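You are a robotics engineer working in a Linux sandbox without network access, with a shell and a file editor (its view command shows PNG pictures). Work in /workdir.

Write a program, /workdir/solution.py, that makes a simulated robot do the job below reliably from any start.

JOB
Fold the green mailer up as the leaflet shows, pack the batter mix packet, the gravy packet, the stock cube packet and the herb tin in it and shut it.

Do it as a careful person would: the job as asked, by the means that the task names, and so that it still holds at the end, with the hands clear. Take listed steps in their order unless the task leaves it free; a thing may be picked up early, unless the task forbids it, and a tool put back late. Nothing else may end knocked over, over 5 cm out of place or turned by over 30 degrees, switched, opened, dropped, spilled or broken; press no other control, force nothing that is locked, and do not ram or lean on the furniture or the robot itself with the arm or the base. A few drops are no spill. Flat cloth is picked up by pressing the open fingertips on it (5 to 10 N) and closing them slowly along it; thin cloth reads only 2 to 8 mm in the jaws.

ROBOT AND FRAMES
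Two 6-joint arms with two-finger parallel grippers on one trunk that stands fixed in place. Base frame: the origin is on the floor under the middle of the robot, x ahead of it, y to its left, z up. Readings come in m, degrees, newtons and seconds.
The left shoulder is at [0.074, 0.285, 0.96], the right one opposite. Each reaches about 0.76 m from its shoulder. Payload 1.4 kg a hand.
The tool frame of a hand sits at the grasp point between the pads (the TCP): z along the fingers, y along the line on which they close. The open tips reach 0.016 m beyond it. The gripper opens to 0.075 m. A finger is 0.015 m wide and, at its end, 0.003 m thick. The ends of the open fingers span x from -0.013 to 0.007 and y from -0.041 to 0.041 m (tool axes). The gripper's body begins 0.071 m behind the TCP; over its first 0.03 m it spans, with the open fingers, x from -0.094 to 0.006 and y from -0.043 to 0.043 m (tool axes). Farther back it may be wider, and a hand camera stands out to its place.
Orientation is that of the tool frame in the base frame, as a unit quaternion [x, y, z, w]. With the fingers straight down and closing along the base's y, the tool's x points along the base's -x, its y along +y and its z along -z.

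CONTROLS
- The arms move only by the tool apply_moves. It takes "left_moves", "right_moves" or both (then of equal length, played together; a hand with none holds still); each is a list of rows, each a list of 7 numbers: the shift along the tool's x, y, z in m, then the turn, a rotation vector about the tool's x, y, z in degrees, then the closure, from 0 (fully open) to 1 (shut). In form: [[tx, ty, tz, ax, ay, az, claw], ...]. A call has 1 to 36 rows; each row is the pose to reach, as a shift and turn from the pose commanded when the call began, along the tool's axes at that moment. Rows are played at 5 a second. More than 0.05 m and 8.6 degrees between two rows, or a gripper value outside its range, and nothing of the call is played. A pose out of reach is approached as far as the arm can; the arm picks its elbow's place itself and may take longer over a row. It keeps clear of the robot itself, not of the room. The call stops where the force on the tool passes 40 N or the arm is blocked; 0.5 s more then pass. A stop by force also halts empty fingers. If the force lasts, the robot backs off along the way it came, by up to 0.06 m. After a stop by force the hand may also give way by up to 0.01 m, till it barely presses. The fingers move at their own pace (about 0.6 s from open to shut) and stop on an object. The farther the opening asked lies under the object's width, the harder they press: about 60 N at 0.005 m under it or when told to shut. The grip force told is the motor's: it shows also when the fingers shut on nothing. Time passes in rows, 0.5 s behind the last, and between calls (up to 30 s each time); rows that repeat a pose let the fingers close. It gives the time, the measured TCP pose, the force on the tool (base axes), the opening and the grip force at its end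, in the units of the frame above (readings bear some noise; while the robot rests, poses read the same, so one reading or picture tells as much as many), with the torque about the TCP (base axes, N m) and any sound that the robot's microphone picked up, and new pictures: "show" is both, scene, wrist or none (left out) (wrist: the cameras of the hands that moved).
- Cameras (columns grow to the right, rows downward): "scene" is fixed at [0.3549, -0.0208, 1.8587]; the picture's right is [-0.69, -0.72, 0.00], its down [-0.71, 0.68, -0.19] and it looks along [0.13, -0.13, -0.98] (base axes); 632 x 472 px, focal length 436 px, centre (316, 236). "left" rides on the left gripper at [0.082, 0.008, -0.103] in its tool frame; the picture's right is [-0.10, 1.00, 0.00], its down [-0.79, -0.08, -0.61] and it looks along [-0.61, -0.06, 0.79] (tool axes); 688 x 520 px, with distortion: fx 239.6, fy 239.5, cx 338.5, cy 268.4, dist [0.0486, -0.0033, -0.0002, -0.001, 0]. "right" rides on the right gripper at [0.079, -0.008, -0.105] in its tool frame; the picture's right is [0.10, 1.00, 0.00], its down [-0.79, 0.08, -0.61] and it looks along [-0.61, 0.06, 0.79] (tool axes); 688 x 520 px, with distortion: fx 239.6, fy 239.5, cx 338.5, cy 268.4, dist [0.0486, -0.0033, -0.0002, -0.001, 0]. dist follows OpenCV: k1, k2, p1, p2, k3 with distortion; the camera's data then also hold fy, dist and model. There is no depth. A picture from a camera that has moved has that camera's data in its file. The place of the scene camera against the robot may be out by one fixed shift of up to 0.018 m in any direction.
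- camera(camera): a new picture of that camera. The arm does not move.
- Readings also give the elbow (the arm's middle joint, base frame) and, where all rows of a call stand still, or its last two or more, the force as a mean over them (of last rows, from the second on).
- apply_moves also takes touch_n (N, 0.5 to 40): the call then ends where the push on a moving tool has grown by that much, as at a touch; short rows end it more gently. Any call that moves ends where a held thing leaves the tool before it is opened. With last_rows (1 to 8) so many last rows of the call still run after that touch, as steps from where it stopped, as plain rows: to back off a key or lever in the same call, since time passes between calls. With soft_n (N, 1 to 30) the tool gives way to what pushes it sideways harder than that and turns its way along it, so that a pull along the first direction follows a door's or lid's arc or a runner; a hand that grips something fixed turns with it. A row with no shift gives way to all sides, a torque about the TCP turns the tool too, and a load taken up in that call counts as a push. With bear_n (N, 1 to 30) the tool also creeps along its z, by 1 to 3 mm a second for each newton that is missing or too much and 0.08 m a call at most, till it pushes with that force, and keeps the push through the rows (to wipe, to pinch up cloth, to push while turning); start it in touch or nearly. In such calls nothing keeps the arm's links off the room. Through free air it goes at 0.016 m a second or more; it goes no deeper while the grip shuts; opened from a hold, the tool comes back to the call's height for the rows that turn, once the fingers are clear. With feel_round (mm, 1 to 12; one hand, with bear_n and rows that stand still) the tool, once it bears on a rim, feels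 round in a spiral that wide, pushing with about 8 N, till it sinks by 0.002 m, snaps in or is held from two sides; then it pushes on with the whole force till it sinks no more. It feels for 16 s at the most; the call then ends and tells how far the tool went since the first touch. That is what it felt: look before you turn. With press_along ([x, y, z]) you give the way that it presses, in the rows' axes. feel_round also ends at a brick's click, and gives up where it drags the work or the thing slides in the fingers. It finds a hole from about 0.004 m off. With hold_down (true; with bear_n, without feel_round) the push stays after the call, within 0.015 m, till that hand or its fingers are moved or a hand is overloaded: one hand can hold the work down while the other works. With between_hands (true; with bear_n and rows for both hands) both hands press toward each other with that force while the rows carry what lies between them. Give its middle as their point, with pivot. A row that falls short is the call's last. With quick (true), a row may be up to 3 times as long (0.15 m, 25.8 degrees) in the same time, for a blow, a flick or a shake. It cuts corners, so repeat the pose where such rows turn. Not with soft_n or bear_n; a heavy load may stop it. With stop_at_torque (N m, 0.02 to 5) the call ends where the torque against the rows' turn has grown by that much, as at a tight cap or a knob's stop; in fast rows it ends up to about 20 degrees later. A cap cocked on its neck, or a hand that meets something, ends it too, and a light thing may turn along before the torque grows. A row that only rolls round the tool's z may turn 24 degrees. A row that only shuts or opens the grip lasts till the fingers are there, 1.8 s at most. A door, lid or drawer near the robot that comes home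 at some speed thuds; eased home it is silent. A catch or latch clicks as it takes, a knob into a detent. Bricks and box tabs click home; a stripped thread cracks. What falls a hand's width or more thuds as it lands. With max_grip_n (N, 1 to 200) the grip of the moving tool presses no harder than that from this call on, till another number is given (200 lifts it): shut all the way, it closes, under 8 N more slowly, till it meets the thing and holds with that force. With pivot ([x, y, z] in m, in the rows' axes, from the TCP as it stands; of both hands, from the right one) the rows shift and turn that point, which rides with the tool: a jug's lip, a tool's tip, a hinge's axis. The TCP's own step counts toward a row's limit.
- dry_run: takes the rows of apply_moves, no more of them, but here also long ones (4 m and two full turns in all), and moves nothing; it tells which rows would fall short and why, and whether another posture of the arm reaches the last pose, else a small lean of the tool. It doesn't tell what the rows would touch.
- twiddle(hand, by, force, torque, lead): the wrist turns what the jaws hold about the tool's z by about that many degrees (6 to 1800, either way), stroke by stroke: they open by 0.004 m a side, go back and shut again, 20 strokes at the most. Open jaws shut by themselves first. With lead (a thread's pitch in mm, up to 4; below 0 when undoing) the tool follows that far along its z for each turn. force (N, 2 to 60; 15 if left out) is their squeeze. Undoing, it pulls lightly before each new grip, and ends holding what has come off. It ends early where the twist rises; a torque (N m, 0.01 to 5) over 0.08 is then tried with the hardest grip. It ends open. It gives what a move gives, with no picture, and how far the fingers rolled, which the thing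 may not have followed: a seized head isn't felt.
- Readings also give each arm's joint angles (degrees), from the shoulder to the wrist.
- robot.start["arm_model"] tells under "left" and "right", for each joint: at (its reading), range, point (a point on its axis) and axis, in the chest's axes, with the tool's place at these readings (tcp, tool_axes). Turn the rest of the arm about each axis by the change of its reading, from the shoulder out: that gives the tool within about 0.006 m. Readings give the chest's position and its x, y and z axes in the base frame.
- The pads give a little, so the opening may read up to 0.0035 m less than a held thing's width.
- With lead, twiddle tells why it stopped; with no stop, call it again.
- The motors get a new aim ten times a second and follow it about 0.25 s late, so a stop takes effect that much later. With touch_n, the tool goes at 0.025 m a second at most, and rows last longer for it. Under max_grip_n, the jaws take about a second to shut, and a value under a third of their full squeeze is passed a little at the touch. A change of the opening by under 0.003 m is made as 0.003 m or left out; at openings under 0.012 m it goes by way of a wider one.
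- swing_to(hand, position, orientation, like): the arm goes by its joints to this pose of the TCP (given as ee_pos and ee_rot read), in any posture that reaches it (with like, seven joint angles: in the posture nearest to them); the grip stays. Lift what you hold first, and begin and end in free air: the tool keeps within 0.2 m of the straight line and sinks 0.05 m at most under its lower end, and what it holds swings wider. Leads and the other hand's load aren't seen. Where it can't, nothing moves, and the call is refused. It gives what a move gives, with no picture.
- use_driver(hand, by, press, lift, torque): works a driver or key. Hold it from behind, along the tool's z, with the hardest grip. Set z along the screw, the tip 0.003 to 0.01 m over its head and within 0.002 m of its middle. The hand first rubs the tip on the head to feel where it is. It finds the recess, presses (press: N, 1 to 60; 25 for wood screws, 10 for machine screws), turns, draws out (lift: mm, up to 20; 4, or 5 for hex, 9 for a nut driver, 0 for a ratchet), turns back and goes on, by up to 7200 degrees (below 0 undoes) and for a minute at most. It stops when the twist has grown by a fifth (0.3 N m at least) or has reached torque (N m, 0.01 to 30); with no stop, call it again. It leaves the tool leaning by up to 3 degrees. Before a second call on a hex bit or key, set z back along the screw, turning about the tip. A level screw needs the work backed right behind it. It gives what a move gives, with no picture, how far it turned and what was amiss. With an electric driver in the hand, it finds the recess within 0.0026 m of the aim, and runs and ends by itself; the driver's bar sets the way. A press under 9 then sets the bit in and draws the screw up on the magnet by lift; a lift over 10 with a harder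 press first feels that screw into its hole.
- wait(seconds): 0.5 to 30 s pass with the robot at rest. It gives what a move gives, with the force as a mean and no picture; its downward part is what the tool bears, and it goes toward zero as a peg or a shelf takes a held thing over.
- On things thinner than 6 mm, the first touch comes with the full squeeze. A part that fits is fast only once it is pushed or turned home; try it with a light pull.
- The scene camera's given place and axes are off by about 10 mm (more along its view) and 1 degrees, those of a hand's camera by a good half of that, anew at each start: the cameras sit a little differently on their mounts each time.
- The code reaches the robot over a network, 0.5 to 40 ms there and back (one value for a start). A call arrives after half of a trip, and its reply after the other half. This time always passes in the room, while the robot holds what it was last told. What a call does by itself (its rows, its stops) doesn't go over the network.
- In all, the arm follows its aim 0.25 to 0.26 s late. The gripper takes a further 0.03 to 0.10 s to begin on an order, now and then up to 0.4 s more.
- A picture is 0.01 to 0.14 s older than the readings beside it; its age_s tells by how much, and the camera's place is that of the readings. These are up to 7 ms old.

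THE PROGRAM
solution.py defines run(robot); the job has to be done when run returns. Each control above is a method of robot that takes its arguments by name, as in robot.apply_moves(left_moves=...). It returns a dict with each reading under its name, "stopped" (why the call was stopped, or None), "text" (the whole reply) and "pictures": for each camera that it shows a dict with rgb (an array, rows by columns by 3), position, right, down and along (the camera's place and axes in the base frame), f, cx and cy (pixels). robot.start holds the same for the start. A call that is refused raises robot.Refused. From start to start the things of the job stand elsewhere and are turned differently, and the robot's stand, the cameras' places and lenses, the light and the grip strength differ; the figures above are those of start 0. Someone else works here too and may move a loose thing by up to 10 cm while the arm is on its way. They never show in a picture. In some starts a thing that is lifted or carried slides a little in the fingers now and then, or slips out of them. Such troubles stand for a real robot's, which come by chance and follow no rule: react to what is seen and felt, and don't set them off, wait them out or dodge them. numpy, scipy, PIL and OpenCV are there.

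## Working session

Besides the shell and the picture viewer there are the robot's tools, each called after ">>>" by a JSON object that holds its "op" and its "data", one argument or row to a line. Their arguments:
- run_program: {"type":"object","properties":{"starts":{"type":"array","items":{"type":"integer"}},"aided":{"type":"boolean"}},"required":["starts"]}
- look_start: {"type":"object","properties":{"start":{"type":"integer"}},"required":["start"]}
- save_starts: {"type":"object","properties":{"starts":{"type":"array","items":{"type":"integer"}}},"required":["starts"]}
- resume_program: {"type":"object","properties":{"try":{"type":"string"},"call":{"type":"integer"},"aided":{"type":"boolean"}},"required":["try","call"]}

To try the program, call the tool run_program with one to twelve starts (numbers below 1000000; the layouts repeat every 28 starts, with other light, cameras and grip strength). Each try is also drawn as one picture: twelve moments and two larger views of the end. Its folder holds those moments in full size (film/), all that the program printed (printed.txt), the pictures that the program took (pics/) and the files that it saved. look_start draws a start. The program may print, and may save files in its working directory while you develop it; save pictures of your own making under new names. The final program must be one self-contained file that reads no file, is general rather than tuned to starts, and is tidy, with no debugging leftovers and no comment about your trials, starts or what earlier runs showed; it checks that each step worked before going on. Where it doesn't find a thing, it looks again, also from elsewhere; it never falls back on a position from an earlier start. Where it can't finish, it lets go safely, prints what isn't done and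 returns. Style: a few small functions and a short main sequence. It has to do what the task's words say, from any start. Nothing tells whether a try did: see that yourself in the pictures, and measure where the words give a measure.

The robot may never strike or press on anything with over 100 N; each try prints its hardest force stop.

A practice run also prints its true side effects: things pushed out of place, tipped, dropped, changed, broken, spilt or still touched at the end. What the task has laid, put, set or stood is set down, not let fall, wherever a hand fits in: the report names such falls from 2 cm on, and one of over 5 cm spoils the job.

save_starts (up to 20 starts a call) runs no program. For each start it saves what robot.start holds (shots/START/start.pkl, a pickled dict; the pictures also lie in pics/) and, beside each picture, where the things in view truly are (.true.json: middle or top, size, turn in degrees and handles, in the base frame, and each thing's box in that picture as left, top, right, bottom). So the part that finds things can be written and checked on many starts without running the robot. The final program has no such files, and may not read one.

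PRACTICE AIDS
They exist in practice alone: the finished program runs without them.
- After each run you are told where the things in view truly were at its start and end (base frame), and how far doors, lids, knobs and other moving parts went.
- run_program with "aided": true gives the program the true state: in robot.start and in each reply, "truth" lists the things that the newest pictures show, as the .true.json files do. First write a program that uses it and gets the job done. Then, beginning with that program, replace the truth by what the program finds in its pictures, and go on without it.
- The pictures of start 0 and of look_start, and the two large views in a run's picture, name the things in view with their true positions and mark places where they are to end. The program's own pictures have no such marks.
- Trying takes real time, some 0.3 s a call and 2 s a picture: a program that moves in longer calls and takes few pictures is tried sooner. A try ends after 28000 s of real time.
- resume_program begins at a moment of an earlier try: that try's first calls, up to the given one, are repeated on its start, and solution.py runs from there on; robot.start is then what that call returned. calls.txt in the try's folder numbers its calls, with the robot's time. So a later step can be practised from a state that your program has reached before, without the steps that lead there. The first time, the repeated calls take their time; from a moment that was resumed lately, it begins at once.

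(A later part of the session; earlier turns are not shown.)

```bash
cd /workdir; cat src/f_pack.py src/g_main.py; cat dev/mk.sh dev/seg.sh dev/brief.sh
```

```text
# ---------------------------------------------------------------- finding the things to pack

Item = namedtuple('Item', 'name size pinkness warmth slot')
ITEMS = (
    Item('gravy packet', (75, 42, 21), (0.1, 0.38), (0.04, 9), (42, 33)),
    Item('stock cube packet', (70, 34, 19), (0.33, 9), (0.1, 9), (-44, 35)),
    Item('batter mix packet', (85, 48, 22), (-9, -0.12), (0.14, 9), (-37, -22)),
    Item('herb tin', (58, 40, 20), (-0.02, 9), (-9, -0.33), (50, -24)),
)
CELL = 1.5
Top = namedtuple('Top', 'place rot size', defaults=[np.eye(3), None])


def likeness(view, lens, item, plane, reach):
    """A map of a plane: 1 where the picture has the item's colour, and -1 where it hasn't."""
    cells = np.dstack(np.meshgrid(*(np.arange(-half, half + 0.1, CELL) for half in reach)))
    pixels = np.float32(view.pixels(lens, plane.place + cells @ plane.rot.T[:2]))
    unlettered = cv2.morphologyEx(cv2.remap(view.rgb, pixels, None, cv2.INTER_LINEAR), cv2.MORPH_OPEN,
                                  cv2.getStructuringElement(cv2.MORPH_ELLIPSE, (7, 7)))
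    red, green, blue = cv2.split(np.log(unlettered + np.float32(15 + 0.23 * np.percentile(unlettered, 85))))
    margins = [np.minimum(tint - low, high - tint) for tint, (low, high) in
               ((red - 2 * green + blue, item.pinkness), (red - blue, item.warmth))]
    return np.clip(np.minimum(*margins) / 0.04, -1, 1)


def stencil(size, yaw, eye):
    """Plus on an item's top and minus round it, leaving out where the eye sees its sides and their mirror image."""
    top = vec((1, 1), (-1, 1), (-1, -1), (1, -1)) * size[:2] / 2 @ rz(-yaw)[:2, :2]
    mirrored = top + np.clip((eye[:2] - top) * 2 * size[2] / (eye[2] + 2 * size[2]), -45, 45)
    on_top, outline = np.zeros((2, 141, 141), np.float32)
    for picture, corners in ((on_top, top), (outline, np.r_[top, mirrored])):
        cv2.fillConvexPoly(picture, cv2.convexHull(np.int32((corners / CELL + 70) * 16)), 1, shift=4)
    ring = cv2.dilate(outline, np.ones((11, 11))) - outline
    return (on_top / on_top.sum() - ring / ring.sum()) / 2


def fit_top(view, lens, item, top, reach):
    """Move and turn an item's top, within reach, to where it suits the picture best. Gives its score too."""
    for reach, yaws in ((reach, range(-90, 90, 10)), ((24, 24), range(-14, 15))):
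        evidence, fits = likeness(view, lens, item, top, vec(*reach) + 70 * CELL), []
        for yaw in yaws:
            weights = stencil(top.size, yaw, (lens.eye - top.place) @ top.rot)
            _, score, _, cell = cv2.minMaxLoc(cv2.matchTemplate(evidence, weights, cv2.TM_CCORR))
            fits.append((score, yaw, cell))
        score, yaw, cell = max(fits)
        top = Top(top.place + top.rot[:, :2] @ (vec(*cell) * CELL - reach), top.rot @ rz(yaw), top.size)
    return score, top


def find(rig, view, item, near, reach):
    """The top of an item that lies flat or stands on its long edge, if the picture shows it near a place."""
    length, width, height = item.size
    (flat, lying), (on_edge, standing) = (
        fit_top(view, rig.lens(view), item, Top(vec(*near.place[:2], size[2] + 3), near.rot, size), reach)
        for size in (item.size, (length, height, width)))
    return standing if on_edge > max(flat + 0.17, 0.68) and flat < 0.7 else lying if flat > 0.55 else None


LOOKOUTS = (((400, -130, 170), (60, 20, 15)), ((420, -280, 190), (0, 0, 0)), ((520, -200, 190), (20, 10, 35)),
            ((330, 0, 190), (50, 50, 15)), ((330, -420, 190), (-30, -30, 0)))


def search(rig, item, first=0):
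    """Look for an item all over the table, from one place after another."""
    for place, leaning in LOOKOUTS[first:] + LOOKOUTS[:first]:
        rig.right.travel(rig.local(Aim(vec(*place), lean(*leaning), FULL_GAP)))
        for camera in ('right', 'scene'):
            top = find(rig, rig.view(camera), item, rig.local(Top(vec(500, -60, 0))), (300, 480))
            if top:
                return top
    raise Unfinished(f"the {item.name} isn't to be seen")


# ---------------------------------------------------------------- packing

EASY_REACH = 535


def astride_item(arm, place, rolls, crosswise, gap):
    """The jaws at a place, as near upright as the arm's reach and the room allow; None if it is out of reach."""
    def cost(option):
        tilt, cross, aim = option
        by_mailer = (arm.crowding([aim]) - arm.crowding([aim], False)) * (gap > 0)
        return abs(tilt - 12) + 3 * abs(cross) + (by_mailer + arm.crowding([shifted(aim, 60 * UP)], False)) / 10

    def in_reach(option):
        return all(joint_room(arm.plain_joints(shifted(option[2], height * UP))) > 4 for height in (0, 60))

    options = [(tilt, cross, Aim(place, turn(heading(roll) * cross) @ lean(roll, roll, tilt), gap))
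               for roll in rolls for cross in crosswise for tilt in range(-12, 37, 4)]
    return min(filter(in_reach, options), key=cost, default=[None])[-1]


def hooking(arm, top):
    """The shut fingers laid over an item's far edge."""
    yaw, (_, bearing) = atan(top.rot[1, 0], top.rot[0, 0]), arm.from_shoulder(top.place)
    quarters = round((bearing - yaw) / 90)
    away = np.clip(yaw + 90 * quarters, bearing - 15, bearing + 15)
    return Aim(top.place + heading(away) * (top.size[quarters % 2] / 2 + 11) - 5 * UP, lean(away + 85, away, 55), 0)


def taking(arm, top):
    """The open jaws astride an item or, if it is too far off for that, the shut ones behind it."""
    yaw = atan(top.rot[1, 0], top.rot[0, 0])
    place = vec(*top.place[:2], max(top.size[2] - 26, 4))
    return astride_item(arm, place, (yaw, yaw + 180), (-14, -8, -4, 0, 4, 8), max(top.size[1], 34) + 17) or hooking(arm, top)


def close_in(rig, item, top):
    """Go over an item till the hand's camera shows it right below. Gives its top and the aim that takes it."""
    for _ in range(4):
        aim = taking(rig.right, top)
        rig.right.travel(shifted(aim, 25 * UP - (60 if is_inside(top) else 40) * aim.rot[:, 2]))
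        last, top = top, find(rig, rig.view('right'), item, top, (150, 150))
        if not top:
            break
        if np.linalg.norm(top.place - last.place) < 10 and abs(turn_between(last.rot, top.rot)[2]) < 8:
            return top, Aim(aim.place + top.place - last.place, top.rot @ last.rot.T @ aim.rot, aim.gap)
    raise Stopped(f"the {item.name} isn't where it was seen")


def lower(arm, aim):
    """Go down along the fingers till they touch, or what they hold does. Gives their height."""
    arm.move(shifted(aim, 10 * UP - 28 * aim.rot[:, 2]), step=15, track=2, hold=3)
    arm.move(aim, Aim(force=-UP), step=6, track=2, most=1)
    return arm.felt_place()[2]


def draw_nearer(arm, aim):
    way = min(arm.from_shoulder(aim.place)[0] - EASY_REACH, 90) * unit(aim.rot[:, 2] * [-1, -1, 0])
    lower(arm, aim)
    arm.move(Aim(force=-2.5 * UP), Aim(aim.place + way), step=8, track=3, most=2)
    arm.withdraw()


def pick_up(arm, item, top, aim):
    """Take an item by its sides. If the jaws stay too wide, they hold the tray's rim too, and go again above that."""
    height = lower(arm, aim)
    arm.move(Aim(vec(*aim.place[:2], height + 2), force=NO_FORCE), keep=True)
    arm.grip(0, 12)
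    if arm.opening() > top.size[1] + 2:
        arm.grip(aim.gap, rows=3)
        arm.move(Aim(vec(*aim.place[:2], min(height + 11, top.size[2] - 2))), track=2, hold=3)
        arm.grip(0)
    if not item.size[2] - 5 < arm.opening() < item.size[1] + 3:
        raise Stopped(f'the jaws missed the {item.name}')
    arm.rig.set_in[item] = False
    arm.move(shifted(arm.aim(), -95 * aim.rot[:, 2] if is_inside(top) else 55 * UP), step=15)


def set_down(arm, aim):
    """Lower what the jaws hold, and let go if it rests on something low. Tells whether it was set down."""
    if lower(arm, aim) > 48 or arm.opening() < 10:
        return False
    arm.withdraw(arm.opening() + 10, -100 * aim.rot[:, 2])
    return True


def carry_in(arm, item):
    """Carry an item to its slot and set it down, the hand leaning away from the lid."""
    slot = vec(*item.slot, CARD + 1)
    aim = astride_item(arm, slot, [180], [-14 * (slot[1] > 0)], 0) or Aim(slot, lean(180, 150, 30), 0)
    for goal in (Aim(vec(min(arm.aim().place[0], 190), -10, 110), aim.rot, 0), shifted(aim, 10 * UP - 100 * aim.rot[:, 2])):
        arm.travel(goal)
        if arm.opening() < 10:
            return False
    return set_down(arm, aim)


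def packing_spot(rig, aim):
    """The place nearest the right arm at which the mailer leaves that arm room for an aim."""
    middles, radii = map(np.concatenate, zip(*(arm_balls('right', rig.right.plain_joints(shifted(aim, rise * UP)), aim.gap)
                                               for rise in (0, 60))))
    return max((vec(rig.spot[0], y, TABLE) for y in range(65, 210, 20)),
               key=lambda spot: min(32, *Shape(rig.tracker.angles(), spot, SQUARE_ON).distance(middles) - radii))


def look_inside(rig):
    rig.right.travel(Aim(vec(10, -10, 115), lean(180, 175, 14), FULL_GAP))
    return rig.glance('right')


def is_inside(top):
    return all(abs(top.place[:2]) < (100, 66))


def reach_for(rig, item, effort):
    """Find an item, bring it and the mailer within reach, and go over it."""
    top = item in rig.set_in and find(rig, look_inside(rig), item, Top(UP), (75, 51))
    if top and is_inside(top):
        return close_in(rig, item, top)
    for _ in range(4):
        top = search(rig, item, effort)
        spot = packing_spot(rig, taking(rig.right, top))
        if not lies_at(rig, spot) or not rig.set_in:
            bring_to(rig, spot)
            look_inside(rig)
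            top = search(rig, item, effort)
        top, aim = close_in(rig, item, top)
        if aim.gap:
            return top, aim
        draw_nearer(rig.right, aim)
    raise Stopped(f'the {item.name} is out of reach')


def pack_item(rig, item, effort):
    """Take an item to its slot. If it can't be set down there, put it back."""
    arm, (top, aim) = rig.right, reach_for(rig, item, effort)
    pick_up(arm, item, top, aim)
    try:
        rig.set_in[item] = carry_in(arm, item)
    finally:
        if arm.gap == 0 and arm.opening() > 10:
            arm.move(Aim(vec(*arm.aim().place[:2], 115), force=NO_FORCE))
            arm.travel(Aim(vec(*aim.place[:2], 115), aim.rot, 0))
            set_down(arm, aim._replace(gap=0))
    if not rig.set_in[item]:
        raise Stopped(f"the {item.name} didn't get to its place")


def is_packed(rig, item):
    """Whether an item was set down in the mailer, and lies clear of where the wings and the tuck flap come down."""
    if not rig.set_in.get(item):
        return False
    view = look_inside(rig)
    top = find(rig, view, item, Top(UP), (75, 51))
    if top:
        half = abs(top.rot) @ top.size / 2
        return abs(top.place[0]) + half[0] < 91 and -58 < top.place[1] - half[1] < 50
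    inside = likeness(view, rig.lens(view), item, Top(24 * UP), (96, 63))
    return np.sum(inside > 0) * CELL ** 2 > 0.35 * item.size[0] * item.size[1]


def pack(rig):
    """Pack first what is easy to reach, and at the end see that none has been pushed aside."""
    def remoteness(item):
        aim = taking(rig.right, search(rig, item))
        return 0 if aim.gap else rig.right.from_shoulder(aim.place)[0]

    for item in [*sorted(ITEMS, key=remoteness), *ITEMS]:
        until(rig, lambda: is_packed(rig, item), pack_item, item)
    rig.right.stand_back()


# ---------------------------------------------------------------- the job

STEPS = (
    ('find the mailer', survey),
    ('lay it within reach', lambda rig: until(rig, lambda: lies_at(rig, rig.spot), slide_blank)),
    ('fold the front wall', lambda rig: until(rig, lambda: rig.angle('front') > 84, raise_front)),
    ('fold the back wall', lambda rig: until(rig, lambda: rig.angle('back') > 82, raise_back)),
    ('fold the ears in', lambda rig: fold_on_both_sides(rig, EARS)),
    ('fold the side walls', fold_side_walls),
    ('pack the packets and the tin', pack),
    ("fold the lid's wings", lambda rig: fold_on_both_sides(rig, ['wing'])),
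    ('fold the tuck flap and shut the lid', shut_lid),
)


def run(robot):
    rig = Rig(robot)
    for number, (_, step) in enumerate(STEPS):
        try:
            step(rig)
        except (Unfinished, Stopped, robot.Refused) as trouble:
            print(f'Gave up ({trouble}). Not done:', '; '.join(name for name, _ in STEPS[number:]))
            let_go(rig)
            return
    print('The mailer is folded, packed and shut.')
# usage: bash dev/mk.sh ["python lines"]  -> development solution.py
cd /workdir; cat src/[a-z]_*.py > dev/core.py; cat dev/core.py dev/wrap.py > solution.py; echo "$1" >> solution.py
# usage: seg.sh RUN_startS FROM TO [exclude regex]
awk -v a=$2 -v b=$3 '{if(match($0,/#[0-9]+/)){n=substr($0,RSTART+1,RLENGTH-1)+0}} n>=a&&n<=b' /workdir/runs/$1/log.txt | grep -vE "${4:-^$}" | sed -E 's/ real=[0-9]+//; s/ err\([^)]*\)//; s/ \(the readings.*//; s/; the commanded.*//' | if [ -z "$ITEMS" ]; then sed -E 's/ (batte|gravy|stock|herb )\([^)]*\)//g'; else cat; fi | cut -c1-170
# usage: brief.sh RUN -> one line of checkpoints for each start, and the warnings
for d in /workdir/runs/$1_start*; do echo "--- $(basename $d)"; grep -E "^==|^EXC|   !#" $d/log.txt | grep -v STEP | sed -E 's/ t=[0-9]+ real=[0-9]+//; s/^== //; s/ 0$//; s/^ +//; s/out of reach, approached as fa?r?/OOR/; s/ right/ R/; s/ left/ L/' | cut -c1-${2:-70} | tr '\n' '|'; echo; done
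```

```bash
cd /workdir; cat src/b_model.py src/c_track.py
```

```text
# ---------------------------------------------------------------- the mailer's build

CARD = 3.0
Panel = namedtuple('Panel', 'parent hinge outward outline')


def make_panels():
    """The flat blank, with each panel after the one that it hangs on."""
    def whole(half):
        return half + [(-x, y) for x, y in half[::-1]]

    ear = [(105, 69), (162, 69), (166, 73), (166, 113.5), (141, 126), (105, 128.5)]
    wing = [(96.5, 133), (112, 139), (125, 149), (140, 167), (152.3, 188), (152.3, 234), (96.5, 254)]
    panels = {
        'floor': Panel(None, (0, 0), 0, whole([(108, -66.5), (108, 66.5)])),
        'front': Panel('floor', (0, -66.5), -90,
                       whole([(0, -120.5), (7.4, -123.6), (10.5, -131), (105, -131), (105, -66.5)])),
        'back': Panel('floor', (0, 66.5), 90, whole([(105, 66.5), (105, 131)])),
        'lid': Panel('back', (0, 131), 90, whole([(96.5, 131), (96.5, 260.7)])),
        'tuck': Panel('lid', (0, 260.7), 90, whole([(92, 260.7), (92, 299), (89, 309), (82, 316), (72, 319)])),
    }
    for hand, s in SIDE.items():
        for name, parent, hinge, outline in (
                ('front ear', 'front', 105, [(x, -y) for x, y in ear[::-1]]),
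                ('back ear', 'back', 105, ear),
                ('wing', 'lid', 96.5, wing),
                ('outer', 'floor', 108, [(108, -67.3), (173.3, -67.3), (173.3, 67.3), (108, 67.3)]),
                ('top', hand + ' outer', 173.3, [(173.3, -63), (180, -63), (180, 63), (173.3, 63)]),
                ('inner', hand + ' top', 180, [(180, -63), (243, -60), (243, 60), (180, 63)])):
            panels[f'{hand} {name}'] = Panel(parent, (s * hinge, 0), 90 - 90 * s,
                                             [(s * x, y) for x, y in outline[::s]])
    return panels


PANELS = make_panels()
CREASES = list(PANELS)[1:]
PANEL_BOXES = np.array([[(*bound(panel.outline, axis=0), 0) for panel in PANELS.values()] for bound in (np.min, np.max)])
MAP_ORIGIN, MAP_SCALE = vec(260, 140), 2


def side_folded(hand, outer, top, inner):
    return {hand + ' outer': outer, hand + ' top': top, hand + ' inner': inner}


def hangs_on(name, crease):
    return name is not None and (name == crease or hangs_on(PANELS[name].parent, crease))


def make_panel_map():
    """The flat blank as a picture of panel numbers, with -1 where there is no card."""
    picture = np.full((470 * MAP_SCALE, 520 * MAP_SCALE), -1, np.int16)
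    for number, panel in enumerate(PANELS.values()):
        cv2.fillPoly(picture, [np.int32(np.round((panel.outline + MAP_ORIGIN) * MAP_SCALE))], number)
    return picture


PANEL_MAP = make_panel_map()
MOVED_BY = np.array([[hangs_on(name, crease) for crease in CREASES] for name in PANELS])


def panel_at(flat):
    """The numbers of the panels at points of the flat blank."""
    cell = np.clip((flat[..., :2] + MAP_ORIGIN) * MAP_SCALE + 0.5, 0, vec(*PANEL_MAP.shape[::-1]) - 1).astype(int)
    return PANEL_MAP[cell[..., 1], cell[..., 0]]


Rim = namedtuple('Rim', 'panel flat outward cut')


def make_rim(spacing=6):
    """Points along the panels' outlines; `cut` marks those on an open cut edge."""
    rows = []
    for number, panel in enumerate(PANELS.values()):
        corners = np.c_[panel.outline, np.zeros(len(panel.outline))]
        for a, b in zip(corners, np.roll(corners, -1, axis=0)):
            count = int(np.linalg.norm(b - a) / spacing)
            rows += [(number, a + (b - a) * (k + 0.5) / count, np.cross(unit(b - a), UP)) for k in range(count)]
    panel, flat, outward = map(np.array, zip(*rows))
    tab = (abs(flat[:, 0]) > 242) & (abs(abs(flat[:, 1]) - 35) < 14)
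    return Rim(*(part[~tab] for part in (panel, flat, outward, panel_at(flat + outward) < 0)))


RIM = make_rim()


class Shape:
    """The mailer with its creases at given angles: for each panel, flat points map to rot @ point + shift."""

    def __init__(self, angles, origin=vec(0, 0, 0), yaw=0.0):
        placed = {'floor': (rz(yaw), origin + UP * CARD / 2)}
        self.hinges = []
        for name in CREASES:
            panel = PANELS[name]
            rot, shift = placed[panel.parent]
            hinge, axis = vec(*panel.hinge, 0), heading(panel.outward - 90)
            folded = rot @ turn(axis * angles.get(name, 0))
            placed[name] = (folded, shift + (rot - folded) @ hinge)
            self.hinges.append((rot @ hinge + shift, rot @ axis))
        self.placed = placed
        self.rots, self.shifts = map(np.array, zip(*placed.values()))

    def point(self, name, x, y, inward=0.0):
        """A point of the flat blank, `inward` off the middle of the card toward its inner face."""
        rot, shift = self.placed[name]
        return rot @ vec(x, y, inward) + shift

    def inward(self, name):
        return self.placed[name][0][:, 2]

    def outlines(self):
        return [np.array([self.point(name, *corner) for corner in panel.outline]) for name, panel in PANELS.items()]

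    def distance(self, points):
        flat = (points - self.shifts[:, None]) @ self.rots
        return box_distance(flat, *PANEL_BOXES[:, :, None]).min(axis=0)

    def first_hit(self, eye, targets):
        """Where the rays from the eye meet card, as a share of the way to their targets."""
        start = np.einsum('pij,pi->pj', self.rots, eye - self.shifts)[:, None]
        rays = (targets - eye) @ self.rots
        share = -start[..., 2] / (rays[..., 2] + 1e-9)
        on_card = panel_at(start + share[..., None] * rays) == np.arange(len(PANELS))[:, None]
        return np.where(on_card & (share > 0), share, np.inf).min(axis=0)


# ---------------------------------------------------------------- pictures

Lens = namedtuple('Lens', 'eye axes')
Edges = namedtuple('Edges', 'panel points across open')


def greenness(rgb):
    """Two maps. The first is above 0.06 on the mailer's faces alone; the second dips most on its brown cut edges."""
    red, green, blue = cv2.split(cv2.GaussianBlur(rgb.astype(np.float32), (0, 0), 0.7))
    return [green - np.maximum(red, 0.88 * blue), 0.7 * (green - red)] / (green + red + 20)


def twists(points, axes):
    """The motions (shift of the base frame's origin, turn) made by a degree about each axis."""
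    return np.radians(np.c_[np.cross(points, axes), axes])


def pose_twists(place, axes):
    return np.r_[np.c_[axes.T, np.zeros((3, 3))], twists(np.tile(place, (3, 1)), axes.T)]


def read_pose(reply, hand):
    return vec(*reply[hand + '_ee_pos']) * 1000, Rotation.from_quat(reply[hand + '_ee_rot']).as_matrix()


def read_joints(reply, hand):
    return joints_for(hand, *read_pose(reply, hand))


class View:
    """A picture with the readings that go with it."""

    def __init__(self, camera, picture, reply):
        self.camera, self.rgb = camera, picture['rgb']
        self.green, self.tint = greenness(self.rgb)
        self.focal = vec(picture['f'], picture.get('fy', picture['f']))
        self.centre = vec(picture['cx'], picture['cy'])
        self.distortion = vec(*picture.get('dist', np.zeros(5)))
        axes = Rotation.from_matrix(vec(picture['right'], picture['down'], picture['along']).T).as_matrix()
        self.given = Lens(vec(*picture['position']) * 1000, axes)
        self.joints = {hand: read_joints(reply, hand) for hand in SIDE}
        self.gaps = {hand: reply[hand + '_finger_gap'] * 1000 for hand in SIDE}

    def pixels(self, lens, points):
        local = (points - lens.eye) @ lens.axes
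        flat = local[..., :2] / np.maximum(local[..., 2:], 1)
        k1, k2, p1, p2, _ = self.distortion
        square = np.minimum(np.sum(flat ** 2, axis=-1, keepdims=True), 6)
        bent = flat * (1 + k1 * square + k2 * square ** 2 + 2 * np.clip(flat, -3, 3) @ [[p2], [p1]]) + square * [p2, p1]
        return bent * self.focal + self.centre

    def shows(self, lens, balls, points):
        """Which of the points lie in the picture, and not behind an arm."""
        pixels, sight = self.pixels(lens, points), unit(points - lens.eye)
        middles, radii = balls
        along = np.clip(sight @ (middles - lens.eye).T, 0, np.linalg.norm(points - lens.eye, axis=1)[:, None])
        clear = np.linalg.norm(lens.eye + along[..., None] * sight[:, None] - middles, axis=2) > radii
        inside = (pixels > 4) & (pixels < vec(*self.green.shape[::-1]) - 4)
        return inside.all(axis=1) & clear.all(axis=1) & (sight @ lens.axes[:, 2] > 0.3)

    def green_within(self, lens, outlines):
        """For each of several sets of outlines, by how many pixels the green within them outweighs the wood."""
        evidence = cv2.resize(np.float32(self.green > 0.07) - (self.green < -0.04), None, None, 0.25, 0.25, cv2.INTER_AREA)
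        scores = []
        for polygons in zip(*(np.int32(np.clip(self.pixels(lens, outline), -9999, 9999) / 4) for outline in outlines)):
            covered = np.zeros_like(evidence)
            for polygon in polygons:
                cv2.fillConvexPoly(covered, polygon, 1)
            scores.append(np.vdot(covered, evidence))
        return 16 * vec(*scores)

    def edges(self, lens, shape, balls, chosen=slice(None)):
        """The points of the rim at which green should end in this picture.

        `across` is a step of about a pixel off the card; `open` marks those with no card behind.
        """
        panel, flat, outward, cut = (part[chosen] for part in RIM)
        rots = shape.rots[panel]
        points = np.einsum('nij,nj->ni', rots, flat) + shape.shifts[panel]
        outward, normal = np.einsum('nij,nj->ni', rots, outward), rots[:, :, 2]
        normal = normal * np.sign(np.sum(normal * (lens.eye - points), axis=1, keepdims=True))
        points = points + normal * CARD / 2
        reach = np.linalg.norm(points - lens.eye, axis=1)
        sight = (points - lens.eye) / reach[:, None]
        across = unit(np.cross(sight, np.cross(normal, outward)))
        across *= np.sign(np.sum(across * outward, axis=1, keepdims=True))
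        pixel = reach / self.focal[0]
        cut_width = -CARD * np.sum(across * normal, axis=1) / pixel
        across *= pixel[:, None]
        is_open = np.isinf(shape.first_hit(lens.eye, points + across * (3 + 4 / pixel[:, None])))
        seen = self.shows(lens, balls, points) & (is_open | (cut & (cut_width > 1.2)))
        seen &= (1 - shape.first_hit(lens.eye, points)) * reach < 1
        seen &= np.isfinite(shape.first_hit(lens.eye, points - across * (2 + 1 / pixel[:, None])))
        points = points + ~cut[:, None] * outward * CARD / 2
        return Edges(panel[seen], points[seen], across[seen], is_open[seen])

    def edge_strength(self, lens, edges, radius):
        """Steps across each edge, and how plainly green ends at each of them."""
        start = self.pixels(lens, edges.points)
        step = self.pixels(lens, edges.points + edges.across) - start
        steps = np.arange(-radius - 6, radius + 6.01, 0.5)
        line = start[:, None] + steps[:, None] * step[:, None]
        aside = step[:, None, ::-1] * [1.5, -1.5]
        lines = np.moveaxis([line - aside, line, line + aside], -1, 0)[::-1]
        green, tint = (map_coordinates(picture, lines, order=1, mode='nearest').mean(axis=0)
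                       for picture in (self.green, self.tint))
        at = np.arange(12, len(steps) - 12)
        onto_room = (np.minimum(green[:, at + 2], green[:, at + 4]) < 0.07) & (green[:, at + 11] < 0.06)
        onto_cut = np.minimum(tint[:, at + 2], tint[:, at + 4]) < 0.7 * tint[:, at - 5]
        fall = np.where(edges.open[:, None], onto_room * (green[:, at - 2] - green[:, at + 2]),
                        onto_cut * (tint[:, at - 2] - tint[:, at + 2]))
        return steps[at], np.maximum(fall, 0) * (green[:, at - 5] > 0.06)


# ---------------------------------------------------------------- fitting the model to pictures

ARM_DOUBTS = {
    'offset': vec(1.2, 3, 3, 3.5, 1.5, 1.5),            # of each joint's reading
    'sag': vec(1e-3, 0.12, 0.12, 0.5, 0.5, 0.5),        # degrees for each N m of the arm's weight
    'local': vec(0.15, 0.2, 0.2, 0.3, 0.3, 0.3),        # what holds only near the posture last seen
    'mount': vec(2.5, 2.5, 2.5, 0.5, 0.5, 0.5),         # of the hand's camera, in the tool's axes
}
LOCAL_RANGE = 60.0
GOOD_FIT = 0.55


def likely_folds(crease):
    if crease == 'lid':
        return [{'lid': lid, 'tuck': tuck} for lid in range(-10, 91, 4) for tuck in (50, 70, 90)]
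    if 'outer' not in crease:
        return [{crease: angle} for angle in range(-50, 120, 4)]
    curls = [(outer, *curl) for outer in range(0, 70, 4) for curl in ((0, 0), (26, 0), (55, 3), (55, 50))] + [(90, 80, 99)]
    return [side_folded(crease.split()[0], *angles) for angles in curls]


class Tracker:
    """A Kalman filter over the mailer's place and creases and the errors of the cameras and arms."""

    def __init__(self):
        doubts = {'place': vec(30, 30, 10), 'scene': vec(14, 14, 20, 1, 1, 1)}
        doubts.update({name: vec(0.3) for name in CREASES})
        doubts.update({f'{hand} {name}': doubt for hand in SIDE for name, doubt in ARM_DOUBTS.items()})
        ends = np.cumsum([len(doubt) for doubt in doubts.values()])
        self.part = {name: slice(end - len(doubt), end) for (name, doubt), end in zip(doubts.items(), ends)}
        self.state = np.zeros(ends[-1])
        self.cover = np.diag(np.concatenate(list(doubts.values())) ** 2)
        self.seen_at, self.locked = {hand: np.zeros(6) for hand in SIDE}, set()

    def __getitem__(self, name):
        return self.state[self.part[name]]

    def assume(self, name, value, doubt):
        part = self.part[name]
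        self.state[part] = value
        self.cover[part, :] = self.cover[:, part] = 0
        self.loosen(name, doubt)

    def lock(self, angles):
        self.locked.update(angles)
        for crease, angle in angles.items():
            self.assume(crease, angle, 0.2)

    def loosen(self, name, doubt):
        part = self.part[name]
        self.cover[part, part] += np.diag(np.atleast_1d(doubt) ** 2)

    def doubt(self, name):
        return np.sqrt(np.diag(self.cover)[self.part[name]])

    def angles(self):
        return {name: self[name][0] for name in CREASES}

    def frame(self):
        x, y, yaw = self['place']
        return vec(x, y, TABLE), yaw

    def shape(self, changes=()):
        return Shape({**self.angles(), **dict(changes)}, *self.frame())

    def nearness(self, hand, joints):
        return np.exp(-np.linalg.norm(joints - self.seen_at[hand]) / LOCAL_RANGE)

    def joint_errors(self, hand, joints):
        return (self[hand + ' offset'] + self[hand + ' sag'] * weight_torques(hand, joints)
                + self[hand + ' local'] * self.nearness(hand, joints))

    def lens(self, view):
        """The camera's true pose, and how it moves with each number of the state."""
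        motions = np.zeros((len(self.state), 6))
        hand = view.camera
        if hand == 'scene':
            error = self['scene']
            lens = Lens(view.given.eye + view.given.axes @ error[:3], view.given.axes @ turn(error[3:]))
            motions[self.part['scene']] = pose_twists(*lens)
            return lens, motions
        joints, error = view.joints[hand], self[hand + ' mount']
        read, true = posture(hand, joints), posture(hand, joints + self.joint_errors(hand, joints))
        lens = Lens(true.tcp + true.rot @ (read.rot.T @ (view.given.eye - read.tcp) + error[:3]),
                    true.rot @ turn(error[3:]) @ read.rot.T @ view.given.axes)
        by_joint = twists(true.points, true.axes)
        motions[self.part[hand + ' offset']] = motions[self.part[hand + ' local']] = by_joint
        motions[self.part[hand + ' sag']] = by_joint * weight_torques(hand, joints)[:, None]
        motions[self.part[hand + ' mount']] = pose_twists(lens.eye, true.rot)
        return lens, motions

    def balls(self, view):
        """What the arms hide from this camera."""
        middles, radii = [], []
        for hand, joints in view.joints.items():
            balls = arm_balls(hand, joints + self.joint_errors(hand, joints), view.gaps[hand])
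            keep = slice(-3 if hand == view.camera else None)
            middles.append(balls[0][keep])
            radii.append(balls[1][keep] + (1 if hand == view.camera else 6))
        return np.concatenate(middles), np.concatenate(radii)

    def take_in(self, view):
        """Forget as much of an arm's local error as it has moved since its last picture."""
        hand = view.camera
        if hand in SIDE:
            kept = 0.9 * self.nearness(hand, view.joints[hand])
            part = self.part[hand + ' local']
            self.state[part] *= kept
            self.cover[part, :] *= kept
            self.cover[:, part] *= kept
            self.loosen(hand + ' local', ARM_DOUBTS['local'] * np.sqrt(1 - kept ** 2))
            self.seen_at[hand] = view.joints[hand]

    def measure(self, view, shape, widest):
        """For each edge that was found: how far off it is, how that changes with the state, and its noise."""
        lens, camera_motions = self.lens(view)
        edges = view.edges(lens, shape, self.balls(view))
        pixel = np.linalg.norm(edges.across, axis=1)
        pull = edges.across / pixel[:, None] ** 2
        wrench = np.c_[pull, np.cross(edges.points, pull)]
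        slopes = -wrench @ camera_motions.T
        slopes[:, self.part['place']] = wrench @ pose_twists(self.frame()[0], np.eye(3))[[0, 1, 5]].T
        creases = slice(self.part[CREASES[0]].start, self.part[CREASES[-1]].stop)
        slopes[:, creases] = wrench @ twists(*map(np.array, zip(*shape.hinges))).T * MOVED_BY[edges.panel]
        noise = np.hypot(0.4, 0.7 / pixel)
        radius = np.minimum(3 * np.sqrt(np.sum(slopes @ self.cover * slopes, axis=1)), widest) + 2.5 * noise
        steps, strength = view.edge_strength(lens, edges, int(radius.max(initial=1)) + 2)
        nearby = np.clip(1 - (steps / radius[:, None]) ** 2, 0, 1)
        best = np.argmax((np.minimum(strength, 0.06) + 0.1 * strength) * nearby, axis=1)
        peak = strength ** 2 * (abs(steps - steps[best, None]) <= 2)
        found = (strength * (nearby > 0)).max(axis=1, initial=0) > 0.035
        off = peak @ steps / (peak.sum(axis=1) + 1e-12)
        return off[found], slopes[found], noise[found], len(found)

    def refine(self, views):
        """Fit the state to the views. Gives how many edges then agree, and how many should."""
        prior, information = self.state.copy(), np.linalg.inv(self.cover)
        for widest in (45, 45, 32, 22, 14, 9, 5, 3, 1.5, 1):
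            shape = self.shape()
            *parts, expected = zip(*(self.measure(view, shape, widest) for view in views))
            off, slopes, noise = map(np.concatenate, parts)
            change = np.zeros(len(prior))
            for spread in (widest, widest / 3, widest / 6):
                rest = off - slopes @ change
                scale = np.hypot(noise, spread / 2)
                weights = 1 / (8 * scale ** 2 * (1 + (rest / (1.5 * scale)) ** 2))
                total = information + slopes.T * weights @ slopes
                change = np.linalg.solve(total, slopes.T * weights @ off + information @ (prior - self.state))
            self.state = self.state + change
        self.cover = np.linalg.inv(total)
        return int(np.sum(abs(off - slopes @ change) < 2 * noise + 0.5)), sum(expected)

    def agreement(self, views, crease, folds):
        """Score each way to fold what hangs on a crease: by the green it covers, and by edges that only it explains."""
        chosen = MOVED_BY[RIM.panel, CREASES.index(crease)]
        shapes = [*map(self.shape, folds)]
        scores, outlines = np.zeros(len(folds)), [*map(np.array, zip(*(shape.outlines() for shape in shapes)))]
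        for view in views:
            lens, balls = self.lens(view)[0], self.balls(view)
            pixel = np.linalg.norm(self.frame()[0] - lens.eye) / view.focal[0]
            scores += view.green_within(lens, outlines) * (pixel / 20) ** 2
            others = np.concatenate([view.edges(lens, shape, balls, ~chosen).points for shape in shapes[::len(shapes) // 3]])
            for k, shape in enumerate(shapes):
                edges = view.edges(lens, shape, balls, chosen)
                steps, strength = view.edge_strength(lens, edges, 7)
                slack = 1.2 + 2.5 / np.linalg.norm(edges.across, axis=1, keepdims=True)
                hits = np.minimum(strength / 0.05, 1) * np.clip(1.5 - abs(steps) / slack, 0, 1)
                its_own = np.all(cdist(view.pixels(lens, edges.points), view.pixels(lens, others)) > 1.5 * slack, axis=1)
                scores[k] += np.sum(hits.max(axis=1, initial=0)[its_own] - 0.4)
        return scores

    def locate(self, views, reach, turned_by):
        """Try the mailer all round its last place, and take the pose that covers the most green and the least wood."""
        outlines = Shape(self.angles()).outlines()
        for steps in (np.linspace(-1, 1, 15), np.linspace(-0.15, 0.15, 11)):
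            origin, yaw = self.frame()
            spots, yaws = origin + reach * vec(*((x, y, 0) for x in steps for y in steps)), yaw + turned_by * steps
            scores = [sum(view.green_within(self.lens(view)[0], [spots[:, None] + outline @ rz(-yaw) for outline in outlines])
                          / np.sqrt(np.sum(view.green > 0.07) + 16) for view in views) for yaw in yaws]
            row, column = divmod(np.argmax(scores), len(spots))
            self.assume('place', [*spots[column, :2], yaws[row]], vec(20, 20, 5))

    def settle(self, views, unsure):
        """Refine, and do so again where another angle of an unsure crease suits the pictures better."""
        state, cover = self.state.copy(), self.cover.copy()
        agreeing, expected = self.refine(views)
        for crease in unsure:
            folds = [{}, *likely_folds(crease)]
            scores = self.agreement(views, crease, folds)
            best = folds[np.argmax(scores)]
            if scores.max() > scores[0] + 3 and any(abs(angle - self[name]) > 5 for name, angle in best.items()):
                for name, angle in best.items():
                    state[self.part[name]] = angle
                self.state, self.cover = state.copy(), cover.copy()
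                agreeing, expected = self.refine(views)
        return (agreeing + 10) / (expected + 10)

    def update(self, views, unsure, touched):
        """Take in new pictures. Tells whether the model fits them."""
        self.loosen('place', vec(12, 12, 5) if touched else vec(0.5, 0.5, 0.2))
        for crease in set(CREASES) - self.locked:
            self.loosen(crease, 8 if crease in unsure else 3 if touched and abs(self[crease][0]) > 5 else 0.5)
        for view in views:
            self.take_in(view)
        before = self.state.copy(), self.cover.copy()
        fits = [(self.settle(views, unsure), self.state, self.cover)]
        if fits[0][0] < GOOD_FIT:
            self.state, self.cover = before
            if views[0].camera != 'scene':
                return False
            self.locate(views, 170, 60)
            fits.append((self.settle(views, unsure), self.state, self.cover))
        share, self.state, self.cover = max(fits, key=lambda fit: fit[0])
        return share > GOOD_FIT / 2
```

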